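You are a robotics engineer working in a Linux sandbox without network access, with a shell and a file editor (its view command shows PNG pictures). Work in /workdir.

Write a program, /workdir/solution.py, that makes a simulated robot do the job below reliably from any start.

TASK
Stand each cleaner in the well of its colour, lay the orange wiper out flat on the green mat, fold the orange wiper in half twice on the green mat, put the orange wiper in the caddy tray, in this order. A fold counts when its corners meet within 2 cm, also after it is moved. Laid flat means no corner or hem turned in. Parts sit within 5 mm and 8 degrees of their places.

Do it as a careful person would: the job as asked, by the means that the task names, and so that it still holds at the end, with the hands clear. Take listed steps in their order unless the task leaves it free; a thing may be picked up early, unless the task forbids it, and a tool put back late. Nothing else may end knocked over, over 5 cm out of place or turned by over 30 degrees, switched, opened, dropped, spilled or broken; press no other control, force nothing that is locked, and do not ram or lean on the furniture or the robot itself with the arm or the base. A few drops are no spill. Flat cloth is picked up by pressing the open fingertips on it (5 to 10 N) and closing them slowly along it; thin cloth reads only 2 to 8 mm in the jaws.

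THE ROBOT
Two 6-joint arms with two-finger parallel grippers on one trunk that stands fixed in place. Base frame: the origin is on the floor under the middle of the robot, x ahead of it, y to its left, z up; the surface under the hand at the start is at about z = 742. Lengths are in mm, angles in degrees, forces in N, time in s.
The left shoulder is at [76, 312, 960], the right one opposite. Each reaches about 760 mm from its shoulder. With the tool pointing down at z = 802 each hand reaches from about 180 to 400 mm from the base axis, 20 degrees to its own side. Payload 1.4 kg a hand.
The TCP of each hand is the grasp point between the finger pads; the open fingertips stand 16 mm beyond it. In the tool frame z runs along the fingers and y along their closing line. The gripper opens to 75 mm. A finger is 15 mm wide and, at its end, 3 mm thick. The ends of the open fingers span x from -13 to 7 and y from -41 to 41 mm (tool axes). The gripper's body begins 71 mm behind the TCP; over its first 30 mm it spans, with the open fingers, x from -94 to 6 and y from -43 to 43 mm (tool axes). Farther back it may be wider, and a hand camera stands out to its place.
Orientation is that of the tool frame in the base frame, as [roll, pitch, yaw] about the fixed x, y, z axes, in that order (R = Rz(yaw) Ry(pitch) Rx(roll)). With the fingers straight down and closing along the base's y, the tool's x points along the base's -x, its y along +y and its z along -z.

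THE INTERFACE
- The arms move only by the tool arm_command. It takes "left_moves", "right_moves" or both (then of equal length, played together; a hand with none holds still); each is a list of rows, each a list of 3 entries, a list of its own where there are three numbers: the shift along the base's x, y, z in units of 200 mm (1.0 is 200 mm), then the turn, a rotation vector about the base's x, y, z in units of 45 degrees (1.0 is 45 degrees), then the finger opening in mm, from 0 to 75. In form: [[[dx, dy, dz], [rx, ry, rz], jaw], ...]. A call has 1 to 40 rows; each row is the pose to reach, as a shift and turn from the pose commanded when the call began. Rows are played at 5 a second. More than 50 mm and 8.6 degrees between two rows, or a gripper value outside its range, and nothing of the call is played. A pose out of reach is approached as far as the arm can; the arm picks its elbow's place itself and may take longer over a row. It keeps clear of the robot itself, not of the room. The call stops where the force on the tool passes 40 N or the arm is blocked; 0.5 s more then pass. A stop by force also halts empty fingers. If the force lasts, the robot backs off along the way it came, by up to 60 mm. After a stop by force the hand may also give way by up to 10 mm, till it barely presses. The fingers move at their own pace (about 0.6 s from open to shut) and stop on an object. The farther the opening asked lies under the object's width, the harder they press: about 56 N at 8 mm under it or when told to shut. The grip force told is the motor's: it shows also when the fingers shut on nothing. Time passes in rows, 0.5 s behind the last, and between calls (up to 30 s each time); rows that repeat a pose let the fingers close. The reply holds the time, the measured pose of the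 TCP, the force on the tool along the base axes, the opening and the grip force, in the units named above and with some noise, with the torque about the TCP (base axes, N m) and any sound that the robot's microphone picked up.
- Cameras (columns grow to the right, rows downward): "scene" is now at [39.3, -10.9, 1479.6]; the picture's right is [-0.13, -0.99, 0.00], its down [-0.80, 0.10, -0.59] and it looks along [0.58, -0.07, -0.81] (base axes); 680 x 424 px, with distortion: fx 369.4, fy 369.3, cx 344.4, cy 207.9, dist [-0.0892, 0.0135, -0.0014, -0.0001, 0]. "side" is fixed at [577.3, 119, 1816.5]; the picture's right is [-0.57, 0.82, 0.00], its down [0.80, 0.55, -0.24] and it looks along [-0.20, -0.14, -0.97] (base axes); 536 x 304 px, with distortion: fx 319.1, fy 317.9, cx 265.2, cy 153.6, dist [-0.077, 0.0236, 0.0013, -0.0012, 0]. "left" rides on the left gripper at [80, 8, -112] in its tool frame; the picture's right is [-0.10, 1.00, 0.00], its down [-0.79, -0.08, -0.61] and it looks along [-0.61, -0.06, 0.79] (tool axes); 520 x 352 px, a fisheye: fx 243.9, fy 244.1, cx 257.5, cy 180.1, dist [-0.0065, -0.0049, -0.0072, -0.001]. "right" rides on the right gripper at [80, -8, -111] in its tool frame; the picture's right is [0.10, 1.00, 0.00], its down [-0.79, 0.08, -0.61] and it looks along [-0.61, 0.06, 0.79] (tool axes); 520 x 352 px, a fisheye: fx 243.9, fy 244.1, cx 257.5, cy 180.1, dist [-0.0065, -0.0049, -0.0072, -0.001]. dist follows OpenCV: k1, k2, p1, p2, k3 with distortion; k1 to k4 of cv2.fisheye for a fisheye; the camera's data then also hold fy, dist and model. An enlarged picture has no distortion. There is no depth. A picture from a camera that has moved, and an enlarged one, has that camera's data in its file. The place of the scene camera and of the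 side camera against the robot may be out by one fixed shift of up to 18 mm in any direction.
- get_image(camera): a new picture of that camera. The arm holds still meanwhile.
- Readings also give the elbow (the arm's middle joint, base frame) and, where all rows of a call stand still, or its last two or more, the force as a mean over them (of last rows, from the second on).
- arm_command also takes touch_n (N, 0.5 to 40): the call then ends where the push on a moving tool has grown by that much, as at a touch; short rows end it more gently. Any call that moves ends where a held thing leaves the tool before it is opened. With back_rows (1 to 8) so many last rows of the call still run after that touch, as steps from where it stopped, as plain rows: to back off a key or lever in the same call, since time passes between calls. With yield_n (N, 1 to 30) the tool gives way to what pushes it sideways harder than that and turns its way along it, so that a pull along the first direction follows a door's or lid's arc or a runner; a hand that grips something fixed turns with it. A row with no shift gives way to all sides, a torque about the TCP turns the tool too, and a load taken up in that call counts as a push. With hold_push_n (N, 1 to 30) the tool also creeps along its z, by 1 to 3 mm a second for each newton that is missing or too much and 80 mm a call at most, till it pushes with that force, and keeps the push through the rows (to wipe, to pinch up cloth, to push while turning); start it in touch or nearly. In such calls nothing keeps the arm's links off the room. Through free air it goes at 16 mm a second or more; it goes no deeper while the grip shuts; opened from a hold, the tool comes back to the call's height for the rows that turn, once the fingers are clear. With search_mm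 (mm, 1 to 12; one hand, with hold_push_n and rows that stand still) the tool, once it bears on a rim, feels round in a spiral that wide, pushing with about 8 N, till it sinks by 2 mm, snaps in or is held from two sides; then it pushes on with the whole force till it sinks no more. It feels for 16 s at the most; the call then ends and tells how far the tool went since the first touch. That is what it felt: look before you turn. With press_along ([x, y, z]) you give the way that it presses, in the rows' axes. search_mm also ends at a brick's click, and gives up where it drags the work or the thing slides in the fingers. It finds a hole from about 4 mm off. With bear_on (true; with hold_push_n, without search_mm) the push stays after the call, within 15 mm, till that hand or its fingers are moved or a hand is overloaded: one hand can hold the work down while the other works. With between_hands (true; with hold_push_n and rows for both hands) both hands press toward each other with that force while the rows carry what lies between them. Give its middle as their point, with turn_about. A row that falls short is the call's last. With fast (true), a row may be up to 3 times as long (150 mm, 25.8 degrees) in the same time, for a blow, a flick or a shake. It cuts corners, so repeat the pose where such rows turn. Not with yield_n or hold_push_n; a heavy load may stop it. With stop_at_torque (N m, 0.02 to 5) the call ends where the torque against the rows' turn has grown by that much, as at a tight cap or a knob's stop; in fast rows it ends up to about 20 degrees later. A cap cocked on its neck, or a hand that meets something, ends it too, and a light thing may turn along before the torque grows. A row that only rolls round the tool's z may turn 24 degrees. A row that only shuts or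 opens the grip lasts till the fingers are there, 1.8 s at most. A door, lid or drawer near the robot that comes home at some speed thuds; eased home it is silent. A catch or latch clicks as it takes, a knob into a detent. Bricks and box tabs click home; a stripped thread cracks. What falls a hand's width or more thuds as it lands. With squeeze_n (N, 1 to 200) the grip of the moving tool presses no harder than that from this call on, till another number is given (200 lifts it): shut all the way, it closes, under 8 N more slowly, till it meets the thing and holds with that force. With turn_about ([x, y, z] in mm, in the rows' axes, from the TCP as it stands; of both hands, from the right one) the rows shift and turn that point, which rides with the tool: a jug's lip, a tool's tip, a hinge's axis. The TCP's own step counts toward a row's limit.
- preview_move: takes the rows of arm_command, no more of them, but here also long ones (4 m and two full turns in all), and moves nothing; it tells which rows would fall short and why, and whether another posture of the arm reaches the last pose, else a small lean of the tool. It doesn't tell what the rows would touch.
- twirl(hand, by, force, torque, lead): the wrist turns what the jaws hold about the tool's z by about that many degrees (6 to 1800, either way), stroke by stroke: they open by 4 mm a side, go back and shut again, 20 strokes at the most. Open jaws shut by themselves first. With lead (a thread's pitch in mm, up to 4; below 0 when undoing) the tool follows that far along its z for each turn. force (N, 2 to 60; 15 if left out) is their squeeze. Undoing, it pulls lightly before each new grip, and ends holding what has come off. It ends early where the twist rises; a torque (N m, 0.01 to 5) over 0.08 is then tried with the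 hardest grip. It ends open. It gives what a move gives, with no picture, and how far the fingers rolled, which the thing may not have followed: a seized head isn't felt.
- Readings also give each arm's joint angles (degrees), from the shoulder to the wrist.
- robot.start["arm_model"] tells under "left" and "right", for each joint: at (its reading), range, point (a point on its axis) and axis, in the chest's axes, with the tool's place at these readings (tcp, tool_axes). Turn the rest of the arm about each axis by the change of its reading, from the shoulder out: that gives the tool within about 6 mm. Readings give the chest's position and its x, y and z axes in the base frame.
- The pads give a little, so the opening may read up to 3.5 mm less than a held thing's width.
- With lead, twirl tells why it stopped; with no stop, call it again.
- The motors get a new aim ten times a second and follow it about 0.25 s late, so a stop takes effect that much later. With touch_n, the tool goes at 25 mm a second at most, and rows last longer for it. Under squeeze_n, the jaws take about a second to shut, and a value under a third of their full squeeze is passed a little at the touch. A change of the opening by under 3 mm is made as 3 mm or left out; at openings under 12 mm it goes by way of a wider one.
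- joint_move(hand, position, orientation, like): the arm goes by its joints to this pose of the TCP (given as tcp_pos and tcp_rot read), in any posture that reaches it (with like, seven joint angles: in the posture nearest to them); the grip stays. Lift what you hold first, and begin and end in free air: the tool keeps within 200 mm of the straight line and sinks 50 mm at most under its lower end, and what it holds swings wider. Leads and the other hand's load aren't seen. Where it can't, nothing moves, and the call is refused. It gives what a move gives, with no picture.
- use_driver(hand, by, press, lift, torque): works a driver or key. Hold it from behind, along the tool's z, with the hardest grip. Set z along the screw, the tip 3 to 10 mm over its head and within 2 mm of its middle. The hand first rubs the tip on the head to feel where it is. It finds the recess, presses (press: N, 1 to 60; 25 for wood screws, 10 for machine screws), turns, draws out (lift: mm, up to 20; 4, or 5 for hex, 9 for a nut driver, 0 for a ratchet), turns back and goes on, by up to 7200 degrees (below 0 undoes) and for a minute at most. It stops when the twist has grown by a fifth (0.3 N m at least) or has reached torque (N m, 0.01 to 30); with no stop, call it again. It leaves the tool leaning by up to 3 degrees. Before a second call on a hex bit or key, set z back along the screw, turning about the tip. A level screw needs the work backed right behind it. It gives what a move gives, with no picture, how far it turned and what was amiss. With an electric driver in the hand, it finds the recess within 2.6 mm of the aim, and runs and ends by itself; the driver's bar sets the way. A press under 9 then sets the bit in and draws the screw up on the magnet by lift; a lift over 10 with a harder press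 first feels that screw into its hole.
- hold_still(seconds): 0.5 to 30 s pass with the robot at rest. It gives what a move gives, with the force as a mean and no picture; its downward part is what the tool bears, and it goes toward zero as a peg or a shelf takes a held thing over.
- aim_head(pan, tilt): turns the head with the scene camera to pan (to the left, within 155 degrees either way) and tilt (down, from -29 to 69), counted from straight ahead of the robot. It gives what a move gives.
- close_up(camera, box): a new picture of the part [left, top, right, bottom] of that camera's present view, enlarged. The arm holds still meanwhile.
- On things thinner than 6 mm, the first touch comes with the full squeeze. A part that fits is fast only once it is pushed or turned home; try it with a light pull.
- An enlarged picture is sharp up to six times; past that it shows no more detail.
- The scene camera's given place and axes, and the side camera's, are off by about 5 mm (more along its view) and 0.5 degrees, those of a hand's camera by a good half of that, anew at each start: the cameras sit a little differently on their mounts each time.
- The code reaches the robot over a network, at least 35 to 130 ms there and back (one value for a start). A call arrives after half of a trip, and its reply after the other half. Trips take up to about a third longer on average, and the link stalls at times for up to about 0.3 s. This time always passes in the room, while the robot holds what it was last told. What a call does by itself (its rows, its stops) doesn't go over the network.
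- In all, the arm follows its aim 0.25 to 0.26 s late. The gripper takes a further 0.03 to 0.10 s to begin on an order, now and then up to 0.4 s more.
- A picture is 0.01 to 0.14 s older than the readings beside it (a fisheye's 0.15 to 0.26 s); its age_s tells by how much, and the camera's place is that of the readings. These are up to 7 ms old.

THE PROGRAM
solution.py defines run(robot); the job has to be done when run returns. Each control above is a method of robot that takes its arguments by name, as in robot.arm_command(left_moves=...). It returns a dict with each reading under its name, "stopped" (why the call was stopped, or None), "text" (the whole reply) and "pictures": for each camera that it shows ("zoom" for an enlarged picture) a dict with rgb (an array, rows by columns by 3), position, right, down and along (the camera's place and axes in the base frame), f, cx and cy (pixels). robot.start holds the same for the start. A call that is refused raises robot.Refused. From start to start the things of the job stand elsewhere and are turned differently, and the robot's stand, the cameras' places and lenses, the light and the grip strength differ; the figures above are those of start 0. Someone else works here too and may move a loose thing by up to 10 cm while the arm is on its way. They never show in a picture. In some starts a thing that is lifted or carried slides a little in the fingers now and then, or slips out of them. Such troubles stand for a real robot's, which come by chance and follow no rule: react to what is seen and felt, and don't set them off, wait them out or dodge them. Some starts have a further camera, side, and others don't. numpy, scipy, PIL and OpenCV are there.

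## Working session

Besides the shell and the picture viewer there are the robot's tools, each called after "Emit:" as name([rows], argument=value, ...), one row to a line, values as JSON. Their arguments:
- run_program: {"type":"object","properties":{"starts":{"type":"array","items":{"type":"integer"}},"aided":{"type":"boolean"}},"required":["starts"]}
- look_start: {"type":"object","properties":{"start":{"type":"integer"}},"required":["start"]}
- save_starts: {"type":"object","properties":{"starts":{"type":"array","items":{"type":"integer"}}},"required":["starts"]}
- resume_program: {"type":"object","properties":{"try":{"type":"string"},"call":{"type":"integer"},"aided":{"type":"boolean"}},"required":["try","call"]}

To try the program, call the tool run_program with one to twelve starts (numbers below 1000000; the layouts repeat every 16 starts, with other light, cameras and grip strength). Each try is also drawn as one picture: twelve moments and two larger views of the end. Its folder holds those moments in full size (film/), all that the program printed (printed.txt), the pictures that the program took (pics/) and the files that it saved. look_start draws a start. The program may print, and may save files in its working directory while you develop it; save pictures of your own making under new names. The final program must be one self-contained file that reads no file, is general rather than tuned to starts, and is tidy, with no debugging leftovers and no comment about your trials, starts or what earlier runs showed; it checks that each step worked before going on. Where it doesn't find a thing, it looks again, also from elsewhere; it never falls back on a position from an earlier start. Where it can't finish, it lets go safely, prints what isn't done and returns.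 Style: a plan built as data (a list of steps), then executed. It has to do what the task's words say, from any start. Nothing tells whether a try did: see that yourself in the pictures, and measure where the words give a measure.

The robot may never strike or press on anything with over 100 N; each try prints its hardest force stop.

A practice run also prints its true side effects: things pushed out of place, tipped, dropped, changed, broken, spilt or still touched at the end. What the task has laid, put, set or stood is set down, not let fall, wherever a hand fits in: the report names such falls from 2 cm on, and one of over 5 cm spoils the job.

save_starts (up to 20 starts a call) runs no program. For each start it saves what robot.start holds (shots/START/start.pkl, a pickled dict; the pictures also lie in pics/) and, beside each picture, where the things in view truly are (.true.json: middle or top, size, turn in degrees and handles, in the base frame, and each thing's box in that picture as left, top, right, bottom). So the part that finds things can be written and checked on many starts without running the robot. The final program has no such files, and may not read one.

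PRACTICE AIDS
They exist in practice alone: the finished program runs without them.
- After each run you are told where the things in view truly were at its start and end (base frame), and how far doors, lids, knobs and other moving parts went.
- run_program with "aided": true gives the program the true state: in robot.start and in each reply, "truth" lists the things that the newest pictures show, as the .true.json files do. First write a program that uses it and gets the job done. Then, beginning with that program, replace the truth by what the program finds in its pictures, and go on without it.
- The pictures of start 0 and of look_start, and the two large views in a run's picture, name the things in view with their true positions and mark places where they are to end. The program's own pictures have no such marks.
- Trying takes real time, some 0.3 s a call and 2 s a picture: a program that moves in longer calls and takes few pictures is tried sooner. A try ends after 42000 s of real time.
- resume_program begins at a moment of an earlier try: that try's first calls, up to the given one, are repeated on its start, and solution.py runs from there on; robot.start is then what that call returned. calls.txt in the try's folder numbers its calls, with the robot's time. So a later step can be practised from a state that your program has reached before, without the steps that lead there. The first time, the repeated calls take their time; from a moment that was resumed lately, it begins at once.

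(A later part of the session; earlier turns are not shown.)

View /workdir/v/m.png

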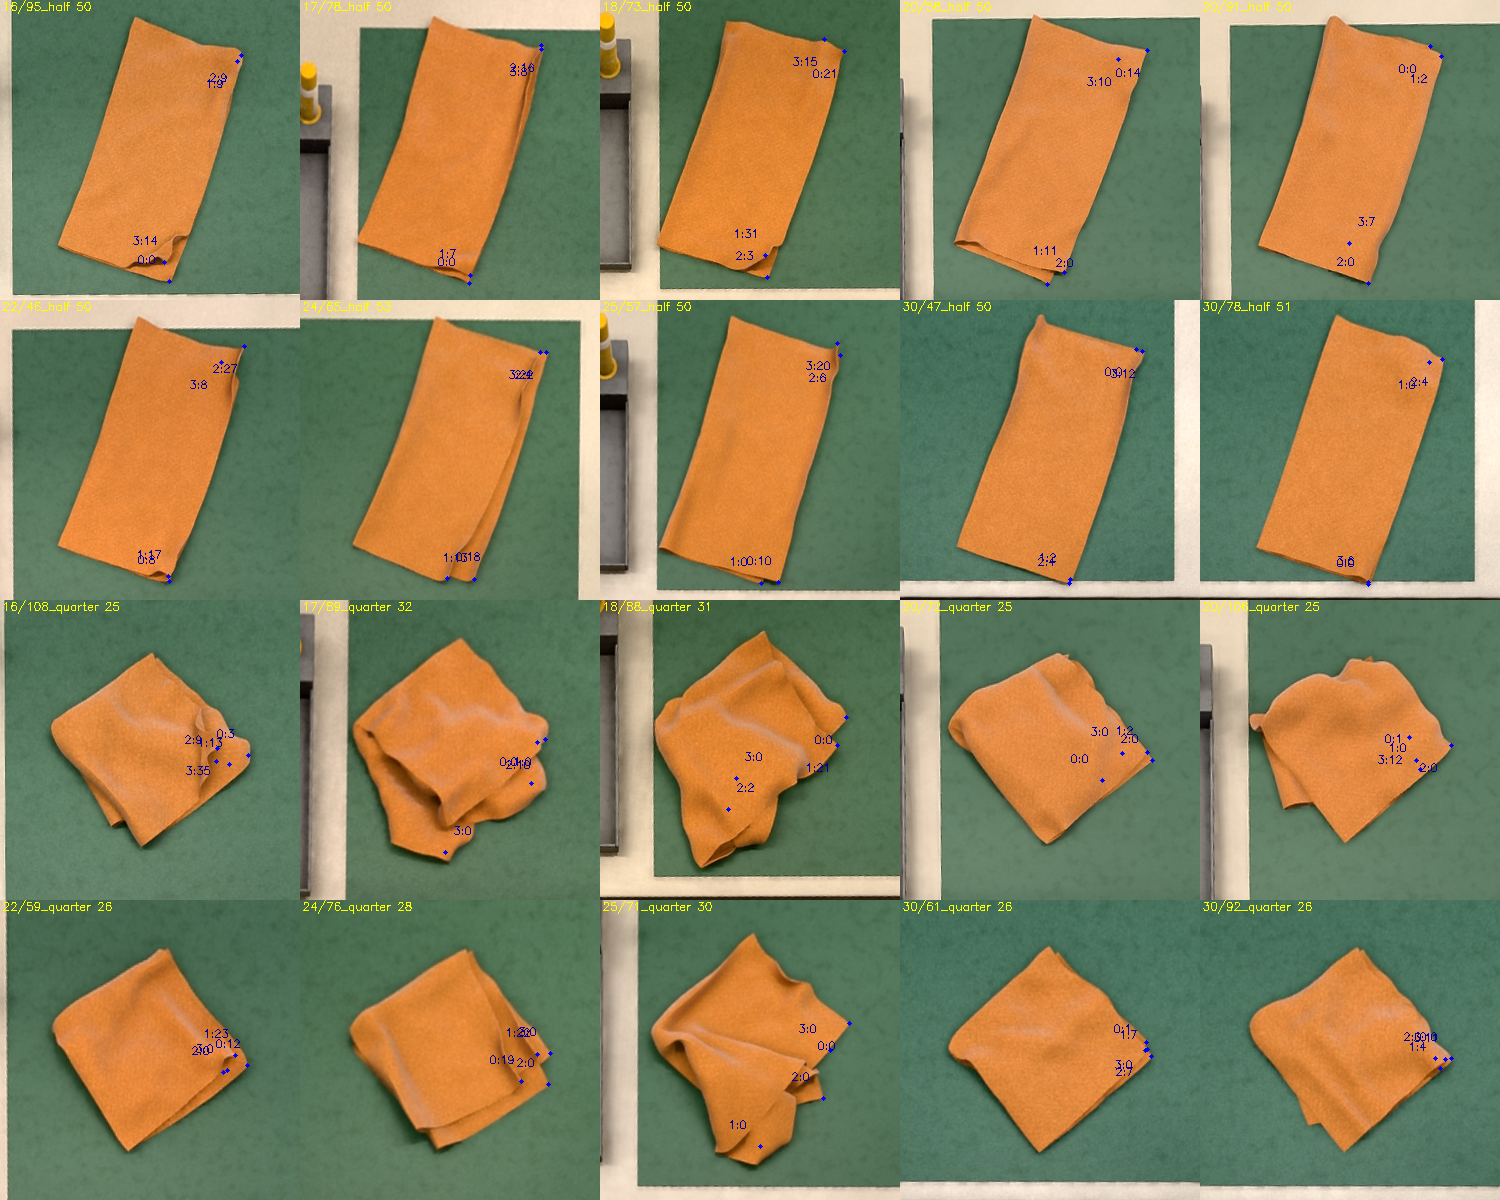

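```bash
cd /workdir && wc -l src/*.py && ls runs | tail -15
```

```text
  298 src/10_geometry.py
  192 src/20_rig.py
   76 src/30_vision.py
  173 src/40_bench.py
  417 src/50_cleaners.py
  196 src/60_cloth.py
  135 src/70_spread.py
  152 src/80_fold.py
 1639 total
046_start12
047_start12
048_start12
049_start16
049_start17
049_start18
049_start19
049_start20
049_start21
049_start22
049_start24
049_start25
049_start27
049_start30
049_start31
```

```bash
cd /workdir && cat src/60_cloth.py
```

```text
# ---------------------------------------------------------------- the wiper

# How to set the open fingertips down to either side of a spot. The hand's azimuth may be off by about play, or by a
# whole period. With sweep 0 the fingers meet at the spot; with 1 or -1 the one to the left or right stays where it
# is, and the other, lowered by a roll of the hand, comes to it.
Hold = namedtuple("Hold", "spot azimuth play opening sweep lean period roll", defaults=(56, 0, 0, 180, 0))
Stance = namedtuple("Stance", "pose opening shift")


class Outline:
    """The wiper's outline on the table, anticlockwise, a point every 2 mm."""

    def __init__(self, points):
        points = ndimage.gaussian_filter1d(points, 1.0, axis=0, mode="wrap")
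        if cv2.contourArea(np.float32(points), True) < 0:
            points = points[::-1]
        closed = np.vstack([points, points[:1]])
        walked = np.cumsum(vec(0, length(np.diff(closed, axis=0))))
        steps = np.arange(0, walked[-1], 2.0)
        self.points = np.stack([np.interp(steps, walked, closed[:, k]) for k in (0, 1)], axis=-1)
        self.share = cv2.contourArea(np.float32(self.points)) / WIPER_SIZE ** 2
        self.middle = self.points.mean(axis=0)
        self.bend = self.turning(15)

    def __getitem__(self, k):
        return self.points[k % len(self.points)]

    def turning(self, span):
        """By how many degrees the outline turns at each of its points."""
        k = np.arange(len(self.points))
        return wrap(heading(self[k + span] - self[k]) - heading(self[k] - self[k - span]))

    def inward(self, k):
        return unit(leftward(unit(self[k + 18] - self[k]) - unit(self[k - 18] - self[k])))

    def vertex(self, k):
        """Where the two hems that end near point k meet, and the ways in which they leave it."""
        (a, onward), (b, backward) = [self.line(k + way * np.arange(6, 28)) for way in (1, -1)]
        meet = a + onward * ((b - a) @ leftward(backward)) / (onward @ leftward(backward) or 1e-9)
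        return (meet if length(meet - self[k]) < 8 else self[k]), onward, backward

    def line(self, indices):
        points = self[indices]
        way = np.linalg.svd(points - points.mean(axis=0))[2][0]
        return points.mean(axis=0), way * np.sign(way @ (points[-1] - points[0]))

    def corners(self):
        """The places where the outline comes to a point, each with how far it is from a clean right angle."""
        peaks = (self.bend == ndimage.maximum_filter1d(self.bend, 25, mode="wrap")) & (self.bend > 45)
        flaw = 0.6 * abs(self.bend - 90) + 0.7 * np.maximum(65 - self.turning(5), 0)
        return [(k, flaw[k]) for k in np.flatnonzero(peaks)]

    def straight_from(self, k, way):
        """The far end of the nearly straight stretch that runs from point k one way, and its worth."""
        best = (-np.inf, k)
        for count in range(40, 175):
            end = (k + way * count) % len(self.points)
            chord = self[end] - self[k]
            bulge = abs((self[k + way * np.arange(count)] - self[k]) @ leftward(unit(chord))).max()
            if length(chord) > WIPER_SIZE + 12 or bulge > 36:
                break
            best = max(best, (length(chord) - 4 * bulge + 0.6 * min(self.bend[end], 90), end))
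        return best[::-1]

    def quad(self, ahead):
        """Where the lines along its four sides meet, seen toward ahead: near right, far right, far left, near left."""
        yaw = ahead + wrap(cv2.minAreaRect(np.float32(self.points))[2] - ahead, 90)
        normals = toward(yaw + vec(180, 270, 0, 90))
        out = self.points @ normals.T
        nearest, lines = np.argmax(out - out.max(axis=0), axis=1), []
        for side, normal in enumerate(normals):
            points = self.points[nearest == side]
            along = points @ leftward(normal)
            points = points[abs(along - (along.max() + along.min()) / 2) < 0.42 * np.ptp(along) + 1]
            way, point = cv2.fitLine(np.float32(points), cv2.DIST_L1, 0, 0.01, 0.01).reshape(2, 2)
            normal = leftward(way) if abs(way @ normal) < 0.5 else normal
            lines.append(vec(normal, -normal @ point))
        meets = np.cross(lines, np.roll(lines, -1, axis=0))
        return meets[:, :2] / meets[:, 2:]

    def nearest(self, place):
        return self.points[np.argmin(length(self.points - place[..., None, :]), axis=-1)]


class Wiper:
    """Seeing, pinching and carrying the orange wiper."""

    def __init__(self, bench):
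        self.bench, self.rig = bench, bench.rig

    def outline(self):
        area = at_height(self.bench.on_mat(vec(-215, -215, 260, 260), vec(-380, 260, -380, 260)), MAT_Z)
        picture = self.rig.look_at("scene", area)
        points = picture.places(outline(largest(mask_of(picture, "orange"))), MAT_Z + 3)
        if len(points) < 40:
            raise Trouble("the wiper is not to be seen")
        SEEN(self, picture, Outline(points))  #dev
        return Outline(points)

    def stance(self, hand, hold, walls=()):
        """The way, nearest to the one wished for, to set both fingertips on the table; or None."""
        turns, tips = (grid.ravel() for grid in np.meshgrid(np.arange(-180, 180, 5.0), np.arange(-35, 36, 5.0)))
        off = wrap(turns, hold.period)
        staying = hold.sweep * toward(hold.azimuth + off + 90)
        rots = turn(at_height(-hold.roll * leftward(staying), 0)) @ tool(hold.azimuth + turns, hold.lean + tips)
        shifts = at_height(hold.opening / 2 * staying, 0)
        poses = tip_pose(at_height(hold.spot, MAT_Z + 2), rots)
        room = np.min([self.rig.arms[hand].room(shifted(poses, shift)) for shift in (0, shifts, 26 * UP)], axis=0)
        cost = (abs(off) * 10 / hold.play + 1.5 * np.maximum(abs(off) - hold.play, 0) + 0.5 * abs(tips)
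                + 0.1 * abs(wrap(hold.azimuth + turns) + 45 * SIDE[hand]) + 3 * np.maximum(min(14, 2 + hold.play) - room, 0))
        body = np.vstack([gripper_points(hold.opening) + [0, side * hold.opening / 4, 0] for side in {hold.sweep, -hold.sweep}])
        halfway = self.bench.cheapest(hand, shifted(poses, shifts / 2), np.where(room > 4, cost, np.inf), body, walls)
        if halfway is None:
            return None
        shift = at_height(tip_of(halfway)[:2] - hold.spot, 0)
        return Stance(shifted(halfway, -shift), hold.opening, 2 * shift)

    def stances(self, holds):
        walls = walls_between({hand: hold.spot for hand, hold in holds.items()})
        found = {hand: self.stance(hand, hold, walls[hand]) for hand, hold in holds.items()}
        if not all(found.values()):
            raise Trouble("the wiper lies where the hands have no room")
        return found

    def hover(self, stances, height=13):
        """Bring the fingertips to rest just above their spots."""
        self.bench.travel({hand: shifted(stance.pose, (height + 13) * UP) for hand, stance in stances.items()},
                          {hand: stance.opening for hand, stance in stances.items()})
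        self.rig.settle({hand: shifted(stance.pose, height * UP) for hand, stance in stances.items()})

    def press(self, hands, force, rows=8, **options):
        self.rig.stand({hand: [self.rig.jaw[hand]] * rows for hand in hands},
                       hold_push_n=force, press_along=[0, 0, -1], **options)

    def rub(self, hand, shift, force=2):
        """Move a hand along the table while it presses on it."""
        start, count = self.rig.reading(hand), 2 + int(length(shift) / 7)
        self.rig.play({hand: [shifted(start, vec(share * shift, 0)) for share in np.arange(1, count + 1) / count]},
                      hold_push_n=force, press_along=[0, 0, -1])

    def raise_hands(self, hands, height=30):
        self.rig.try_move({hand: shifted(self.rig.pose(hand), height * UP) for hand in hands}, step=15)

    def pinch(self, stances, height=13):
        self.hover(stances, height)
        return self.nip(stances)

    def nip(self, stances):
        """Press the open fingertips on the cloth, shut them and lift a little; tell whether all have cloth."""
        rig = self.rig
        self.press(stances, 8, 7)
        for hand in stances: HAND(hand, f'down {tip_of(stances[hand].pose)}')  #dev
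        for _ in range(4):
            jaws = {hand: vec(np.linspace(max(rig.width(hand), 7), 7, 7), 0, 0, 0) for hand in stances}
            tracks = {hand: [shifted(rig.reading(hand), stance.shift * (jaws[hand][0] - jaw) / stance.opening)
                             for jaw in jaws[hand]] for hand, stance in stances.items()}
            if not rig.play(tracks, jaws, hold_push_n=8, press_along=[0, 0, -1]):
                break
        for hand in stances: HAND(hand, 'shut')  #dev
        self.raise_hands(stances)
        LOG('NIP', [rig.width(hand) for hand in stances])  #dev
        return self.holds(stances)

    def holds(self, hands=HANDS):
        return all(self.rig.jaw[hand] == 0 and self.rig.width(hand) > 0.5 for hand in hands)

    def lead(self, legs, step=30):
        """Lead the hands along; each leg tells for each of them where its fingertips are to be and its wished turn."""
        rig = self.rig
        routes = {hand: [rig.pose(hand)] for hand in legs[0]}
        for start, end in zip([{hand: Pose(rig.tip(hand), rig.pose(hand).rot) for hand in routes}] + legs, legs):
            count = 1 + int(max(max(length(end[hand].pos - start[hand].pos) / 70,
                                    length(turn_between(start[hand].rot, end[hand].rot)) / 20) for hand in routes))
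            for share in np.arange(1, count + 1) / count:
                wishes = {hand: between(start[hand], end[hand], share) for hand in routes}
                walls, limbs = walls_between({hand: wish.pos for hand, wish in wishes.items()}), []
                for hand in sorted(routes, key=lambda hand: -wishes[hand].pos[0]):
                    routes[hand].append(self.bench.aloft(hand, *wishes[hand], walls=walls[hand] + limbs, opening=4,
                                                         after=routes[hand][-1]))
                    limbs = rig.arms[hand].limbs(routes[hand][-1])
        rig.move({hand: route[1:] for hand, route in routes.items()}, step)

    def let_go(self, hands=HANDS):
        """Bring what the hands hold down to the mat, open them and draw them aside."""
        rig, bench = self.rig, self.bench
        laden = [hand for hand in hands if self.holds([hand])]
        if laden:
            middle = np.mean([rig.tip(hand) for hand in laden], axis=0)
            shift = (np.clip(middle[:2], bench.mat - 70, bench.mat + 70) - middle[:2]) * (middle[2] > MAT_Z + 60)
            with contextlib.suppress(Trouble):
                self.lead([{hand: Pose(at_height(rig.tip(hand)[:2] + shift, z), rig.pose(hand).rot) for hand in laden}
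                           for z in (middle[2], MAT_Z + 20)])
        rig.stand({hand: [max(rig.jaw[hand], opening) for opening in (20, 40)] for hand in hands})
        bench.park(*sorted(hands, key=lambda hand: rig.tip(hand)[0]))
```

```bash
cd /workdir && cat src/70_spread.py src/80_fold.py
```

```text
class Spreader(Wiper):
    """Opening the crumpled wiper and laying it out flat."""

    def __init__(self, bench):
        super().__init__(bench)
        self.last_held, self.mishaps = [], 0

    def target(self):
        """The place on the mat for the flat wiper, where both hands can work on it."""
        x, y = self.bench.mat
        return vec(max(375, x - 32), np.clip(-130, y - 32, y + 32))

    def drag(self, shape):
        """Lift the wiper by one end and draw it across the mat, so that a corner trails behind."""
        rig, (_, y) = self.rig, self.bench.mat
        free = (np.min([length(shape.points - place) for place in self.last_held], axis=0) if self.last_held
                else length(shape.points - shape.middle) - 0.5 * np.maximum(shape.points[:, 0] - shape.middle[0], 0))
        k = np.argmax(free + 0.3 * np.clip(shape.bend, 0, 90) - 2 * np.maximum(215 - shape.points[:, 0], 0)
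                      - 2 * np.maximum(shape.points[:, 1] - y - 170, 0))
        hold = Hold(shape[k] + (45 if shape.turning(5)[k] > 50 else 22) * shape.inward(k), heading(shape.inward(k)) - 90, 60)
        if not self.pinch(self.stances({"right": hold})):
            self.last_held = [hold.spot]
            raise Trouble("the fingers have missed the wiper")
        leftwards = shape.middle[1] < y - 110
        path = ((-320, 420), (-210, 370), (160, 40), (172, 18)) if leftwards else ((170, 410), (60, 360), (-305, 40), (-320, 18))
        rot = tool(azimuth_of(rig.pose("right")), 0)
        self.lead([{"right": Pose(tip, rot)} for tip in
                   [at_height(rig.tip("right"), 950)] + [vec(365, y + left, MAT_Z + up) for left, up in path[:1]]], 36)
        self.lead([{"right": Pose(vec(365, y + left, MAT_Z + up), rot)} for left, up in path[1:]], 36)
        self.last_held = [rig.tip("right")[:2]]
        self.let_go(["right"])

    @staticmethod
    def hold_at(shape, k, way):
        """How to take the stretch of the outline that runs from point k one way. Pinched corners would curl."""
        k += way * (ALONG() // 2 if shape.bend[k] > 45 else 12 if shape.bend[k] < -10 else 0)
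        inward = leftward(unit(shape[k + 9] - shape[k - 9]))
        return Hold(shape[k] + 14 * inward, heading(inward) - 90, 12 if shape.share > 0.62 else 25, 52, sweep=1, roll=3)

    def hems(self, shape):
        """Stretches of the outline that may be one hem, as first point, last point and way; the likeliest first."""
        def freedom(k):
            return min([280] + [length(shape[k] - place) for place in self.last_held])

        found = []
        for (k, flaw), way in itertools.product(shape.corners(), (1, -1)):
            end, worth = shape.straight_from(k, way)
            skew = abs(wrap(heading(shape[end] - shape[k]) - 90, 180))
            found.append((0.3 * worth + 0.2 * freedom(k) + 0.12 * freedom(end) - flaw - 0.15 * skew, k, end, way))
        if shape.share > 0.62:
            found.append((np.inf, *np.argmax(shape.points @ toward(vec(-40, 40)).T, axis=0), 1))
        return [hem for score, *hem in sorted(found, reverse=True) if score > 60]

    def pair(self, shape):
        """Stances at both ends of a hem, or None."""
        for k, end, way in self.hems(shape):
            holds = sorted([self.hold_at(shape, k, way), self.hold_at(shape, end, -way)], key=lambda hold: -hold.spot[1])
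            span = holds[0].spot - holds[1].spot
            if length(span) > 95 and abs(heading(span) - 90) < 85:
                with contextlib.suppress(Trouble):
                    LOG('PAIR', span); MARK([h.spot for h in holds])  #dev
                    return self.stances(dict(zip(HANDS, holds)))
        return None

    def stretch(self):
        """Draw the hands apart till the cloth between them is taut; tell how far apart they are then."""
        rig = self.rig
        for rows in (8, 20, 20):
            before = rig.tip("right")
            rig.stand({"right": [0] * rows}, hold_push_n=3, press_along=unit(at_height(before - rig.tip("left"), 0)).tolist())
            gap = length(rig.tip("right") - rig.tip("left"))
            LOG('stretch', length(rig.tip("right") - before), 'gap', gap)  #dev
            if not self.holds():
                raise Trouble("the wiper has slipped out of the fingers")
            if length(rig.tip("right") - before) < 2.2 * rows or gap > 380:
                break
        return gap

    def lay(self, stances):
        """Take the wiper up with both hands, let it hang open and draw it onto the mat."""
        rig, target = self.rig, self.target()
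        if not self.pinch(stances):
            raise Trouble("the fingers have missed the wiper")
        span = rig.tip("left") - rig.tip("right")
        azimuths = {hand: azimuth_of(rig.pose(hand)) + wrap(90 - heading(span)) for hand in HANDS}
        square = {"left": -88, "right": 88 if azimuths["right"] > -10 else -88}

        def leg(x, gap, height, tilt=0, over=0):
            """A hand that gripped askew has to be askew the other way when the wiper has turned over."""
            y = target[1] + max(100 - gap / 2, 0)
            skews = {hand: over * np.clip(wrap(azimuths[hand] - 90, 180), -30, 30) for hand in HANDS}
            return {hand: Pose(vec(x, y + SIDE[hand] * gap / 2, MAT_Z + height),
                               turn([0, -tilt, 0]) @ tool(square[hand] - skews[hand], 0)) for hand in HANDS}

        def drop(gap):
            return np.hypot(258, max(240 - gap, 0))

        gap = length(span) - 3
        self.lead([{hand: Pose(at_height(rig.tip(hand), MAT_Z + 120), tool(azimuth_of(rig.pose(hand)), 0)) for hand in HANDS},
                   leg(430, gap, drop(gap) + 40)], 36)
        if gap < WIPER_SIZE - 2 * ALONG() - 22:
            gap = self.stretch() - 5
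        JAWS(self, 'hang')  #dev
        end = target[0] - 106
        self.lead([leg(600, gap, drop(gap) + 15)], 25)
        rig.wait(0.8)
        self.lead([leg(540, gap, drop(gap) - 12), leg(end + 45, gap, 45, 20, 0.7), leg(end, gap, 20, 22, 0.7)], 26)
        JAWS(self, 'low')  #dev
        self.last_held = [rig.tip(hand)[:2] for hand in HANDS]
        rig.stand(dict.fromkeys(HANDS, [12, 24]))
        self.lead([leg(end - 30, gap, 24, 5, 0.7)], 8)
        JAWS(self, 'free')  #dev
        self.bench.park(*HANDS)

    def is_flat(self):
        shape = self.outline()
        corners = shape.quad(0)
        hems = np.roll(corners, -1, axis=0) - corners
        LOG('sides', length(hems), 'cuts', length(shape.nearest(corners) - corners))  #dev
        return (shape.share > 0.94 and length(shape.middle - self.target()) < 55 and abs(heading(hems[0] - hems[2])) < 15
                and length(hems).min() > WIPER_SIZE - 13 and length(shape.nearest(corners) - corners).max() < 14)

    def spread(self):
        """Make one move that brings the wiper nearer to lying flat."""
        shape = self.outline()
        stances = self.last_held and self.mishaps < 2 and self.pair(shape)
        TAG('lay' if stances else 'drag')  #dev
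        self.mishaps += 1
        if stances:
            self.lay(stances)
        else:
            self.drag(shape)
        self.mishaps = 0


def sight_hems(picture, spot, along):
    """How far along from a spot the wiper begins, and how much farther the dark edge of an upper layer runs."""
    depths, found = np.arange(-20, 45, 0.25), []
    for aside in np.arange(-16, 17, 4):
        grid = spot + at_height(depths[:, None] * along + (aside + np.linspace(-2, 2, 9))[:, None, None] * leftward(along), 0)
        red, green, _ = sample(picture.rgb, picture.pixels(grid)).mean(axis=0).T
        edge = min(np.argmax(largest(red > 1.15 * green)), len(depths) - 9)
        shade = (1 - green[edge + 4:] / np.maximum(ndimage.grey_closing(green[edge + 4:], 16, mode="nearest"), 1))
        found.append((depths[edge], 1 + 0.25 * np.argmax(shade) if shade.max() > 0.1 else 0))
    return np.median(found, axis=0)


class Folder(Spreader):
    """Folding the flat wiper and putting it in the tray.

    For each fold the hands lift the wiper along the line of the fold, so that its halves hang side by side, and
    draw it down onto the mat."""

    FIRST, SECOND = 72.0, 30.0  # the headings from the open ends to the crease, after each fold

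    def lay_double(self, crease, way, run, drop, tilts, aside=0.0):
        """Lift the ridge that the hands hold, and lay it at crease with its flaps trailing behind it along way."""
        rig = self.rig
        level = {hand: Pose(rig.tip(hand), rig.pose(hand).rot) for hand in HANDS}
        middle = (level["left"].pos + level["right"].pos) / 2
        swivel = wrap(heading(way) + 90 - heading(level["left"].pos - middle))

        def leg(place, height, share=1.0, tilt=0.0):
            spin = turn(share * swivel * UP)
            return {hand: Pose(at_height(place + (spin @ (pos - middle))[:2], MAT_Z + height),
                               turn(vec(tilt * leftward(way), 0)) @ spin @ rot) for hand, (pos, rot) in level.items()}

        self.lead([leg(middle[:2], height, 0) for height in (70, 160)], 22)
        self.lead([leg(middle[:2] + share * (crease - run * way - middle[:2]), 160, share, share * tilts[0])
                   for share in (0.25, 0.5, 0.75, 1)] + [leg(crease - run * way, drop + 8, 1, tilts[0])], 24)
        PEEK(self, 'hang', 'right')  #dev
        if not self.holds():
            raise Trouble("the wiper has slipped out of the fingers")
        self.lead([leg(crease - back * run * way, height, 1, np.interp(back, (0.2, 0.75), tilts[::-1]))
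                   for back, height in ((0.85, drop - 12), (0.6, drop - 45), (0.25, 27), (0, 17))], 22)
        PEEK(self, 'laid', 'right')  #dev
        if aside:
            crease = crease + aside * leftward(way)
            self.lead([leg(crease, 17, 1, tilts[1])], 16)
            PEEK(self, 'aside', 'right')  #dev
        self.last_held = [rig.tip("left")[:2], crease]
        rig.stand(dict.fromkeys(HANDS, [15, 30]))
        self.lead([leg(crease + 25 * way, 60, 1, tilts[1])], 25)
        self.bench.park(*HANDS)

    @staticmethod
    def hold_within(edge, inward):
        return Hold(edge + 8 * inward, heading(inward), 3, opening=52, lean=30, period=360)

    def first_crease(self):
        """The place on the mat for the first crease, where the left hand can best get at it beside the caddy."""
        def skew(place):
            stance = self.stance("left", self.hold_within(place, -toward(self.FIRST)))
            return abs(wrap(azimuth_of(stance.pose) - self.FIRST - 180)) if stance else 90

        y = self.bench.mat[1]
        places = np.array(list(itertools.product((407, 415, 423), np.clip((-66, -90, -112), y, y + 134))))
        return min(places, key=lambda place: sum(map(skew, place + 9 * toward(vec(45, 135, 225, 315)))))

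    def fold_once(self):
        crease = self.first_crease()
        corners = self.outline().quad(0)
        right, left = corners[:2].mean(axis=0), corners[2:].mean(axis=0)
        along = unit(left - right)
        FLAPS(self, right, along)  #dev
        if not self.pinch(self.stances({hand: Hold(spot, heading(-along), 3, opening=52, period=360)
                                        for hand, spot in (("right", right + 10 * along), ("left", left - 10 * along))})):
            raise Trouble("the fingers have missed the wiper")
        self.lay_double(crease, toward(self.FIRST), 205, 131, (20, 35))

    def bare_strip(self, hem, along):
        """Where the outer hem lies, as the right hand sees it while it presses, and how wide a strip of it is bare."""
        picture = self.rig.look_at("right", at_height(hem + 10 * along + 40 * toward(np.arange(4) * 90), MAT_Z))
        height = placed(self.rig.pose("right"), gripper_points(0))[:, 2].min()
        edge, strip = sight_hems(picture, vec(hem, height), along)
        LOG('strip', edge, strip, height); SHOT(picture, 'strip', extra=dict(spot=vec(hem, height), along=along, edges=[edge, edge + strip]), marks=[vec(hem + d * along, height) for d in (edge, edge + strip)])  #dev
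        return hem + edge * along, strip

    def fold_again(self):
        """Fingers that rub on the upper layer leave the lower one behind, so a strip of that is bared for them."""
        rig, shape = self.rig, self.outline()
        corners = shape.quad(self.FIRST)
        hem, crease = shape.nearest(np.array([corners[[0, 3]].mean(axis=0), corners[1:3].mean(axis=0)]))
        along = unit(crease - hem)
        FLAPS(self, hem, along)  #dev
        self.hover(self.stances({"right": Hold(hem + 30 * along, heading(along), 10, opening=70, period=360)}))
        self.press(["right"], 4, 6)
        for _ in range(5):
            hem, strip = self.bare_strip(hem, along)
            if strip > 8.5:
                break
            self.rub("right", (12.5 - strip) * along)
        else:
            raise Trouble("the lower hem does not come to light")
        self.raise_hands(["right"], 15)
        stances = self.stances({"right": self.hold_within(hem, along), "left": self.hold_within(crease, -along)})
        self.hover(stances)
        for _ in range(3):
            self.press(["right"], 4, 6)
            miss = (self.bare_strip(hem, along)[0] - rig.tip("right")[:2]) @ along + 10
            LOG('miss', miss)  #dev
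            if abs(miss) < 2:
                break
            self.raise_hands(["right"], 9)
            rig.nudge("right", shifted(rig.pose("right"), vec(np.clip(miss, -6, 6) * along, 0)))
        held = self.nip(stances)
        PEEK(self, 'pinched', 'right')  #dev
        if not held:
            raise Trouble("the fingers have missed the wiper")
        y = self.bench.mat[1]
        self.lay_double(vec(430, np.clip(-105, y - 100, y + 68)), toward(self.SECOND), 205, 112, (0, 25), 60)

    def slide_flap(self, spot, way, distance):
        """Push the upper flap toward the crease, or draw it away from it."""
        rig = self.rig
        self.hover(self.stances({"right": Hold(spot, heading(way), 10, opening=70, period=360)}))
        self.press(["right"], 4, 6)
        start = rig.tip("right")
        for _ in range(3):
            missing = distance - (rig.tip("right") - start)[:2] @ way
            if missing * np.sign(distance) > 2:
                self.rub("right", (missing + 2 * np.sign(distance)) * way)
        LOG('slid', distance, rig.tip("right") - start)  #dev
        self.raise_hands(["right"])

    def stow(self):
        """Take the folded wiper by its crease and draw it over the rim into the tray."""
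        rig, shape = self.rig, self.outline()
        corners = shape.quad(self.SECOND)
        crease, way = shape.nearest(corners[1:3].mean(axis=0)), leftward(unit(corners[1] - corners[2]))
        hold = Hold(crease - 8 * way, heading(way) - 90, 5, opening=48, sweep=-1, lean=10, period=360, roll=3)
        if not self.pinch(self.stances({"left": hold}), 17):
            raise Trouble("the fingers have missed the crease")
        PEEK(self, 'taken', 'left')  #dev
        (tray, yaw), rot = self.bench.tray, rig.pose("left").rot
        swivel, across = wrap(yaw + 90 - heading(way)), toward(yaw + 90)
        start = tray + min((shape.middle - tray) @ across + 110, -150) * across
        legs = [(between(Pose(rig.tip("left")[:2], rot), Pose(start, turn(swivel * UP) @ rot), share), 28) for share in (0.5, 1)]
        legs += [(Pose(tray + left * across, legs[1][0].rot), height) for left, height in ((-125, 45), (-35, 48), (25, 30), (54, 16))]
        for (place, rot), height in legs:
            self.lead([{"left": Pose(at_height(place, MAT_Z + height), rot)}], 16)
            PEEK(self, 'tow', 'left')  #dev
        rig.stand({"left": [14, 26]})
        self.raise_hands(["left"], 50)
        self.bench.park("left")
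```

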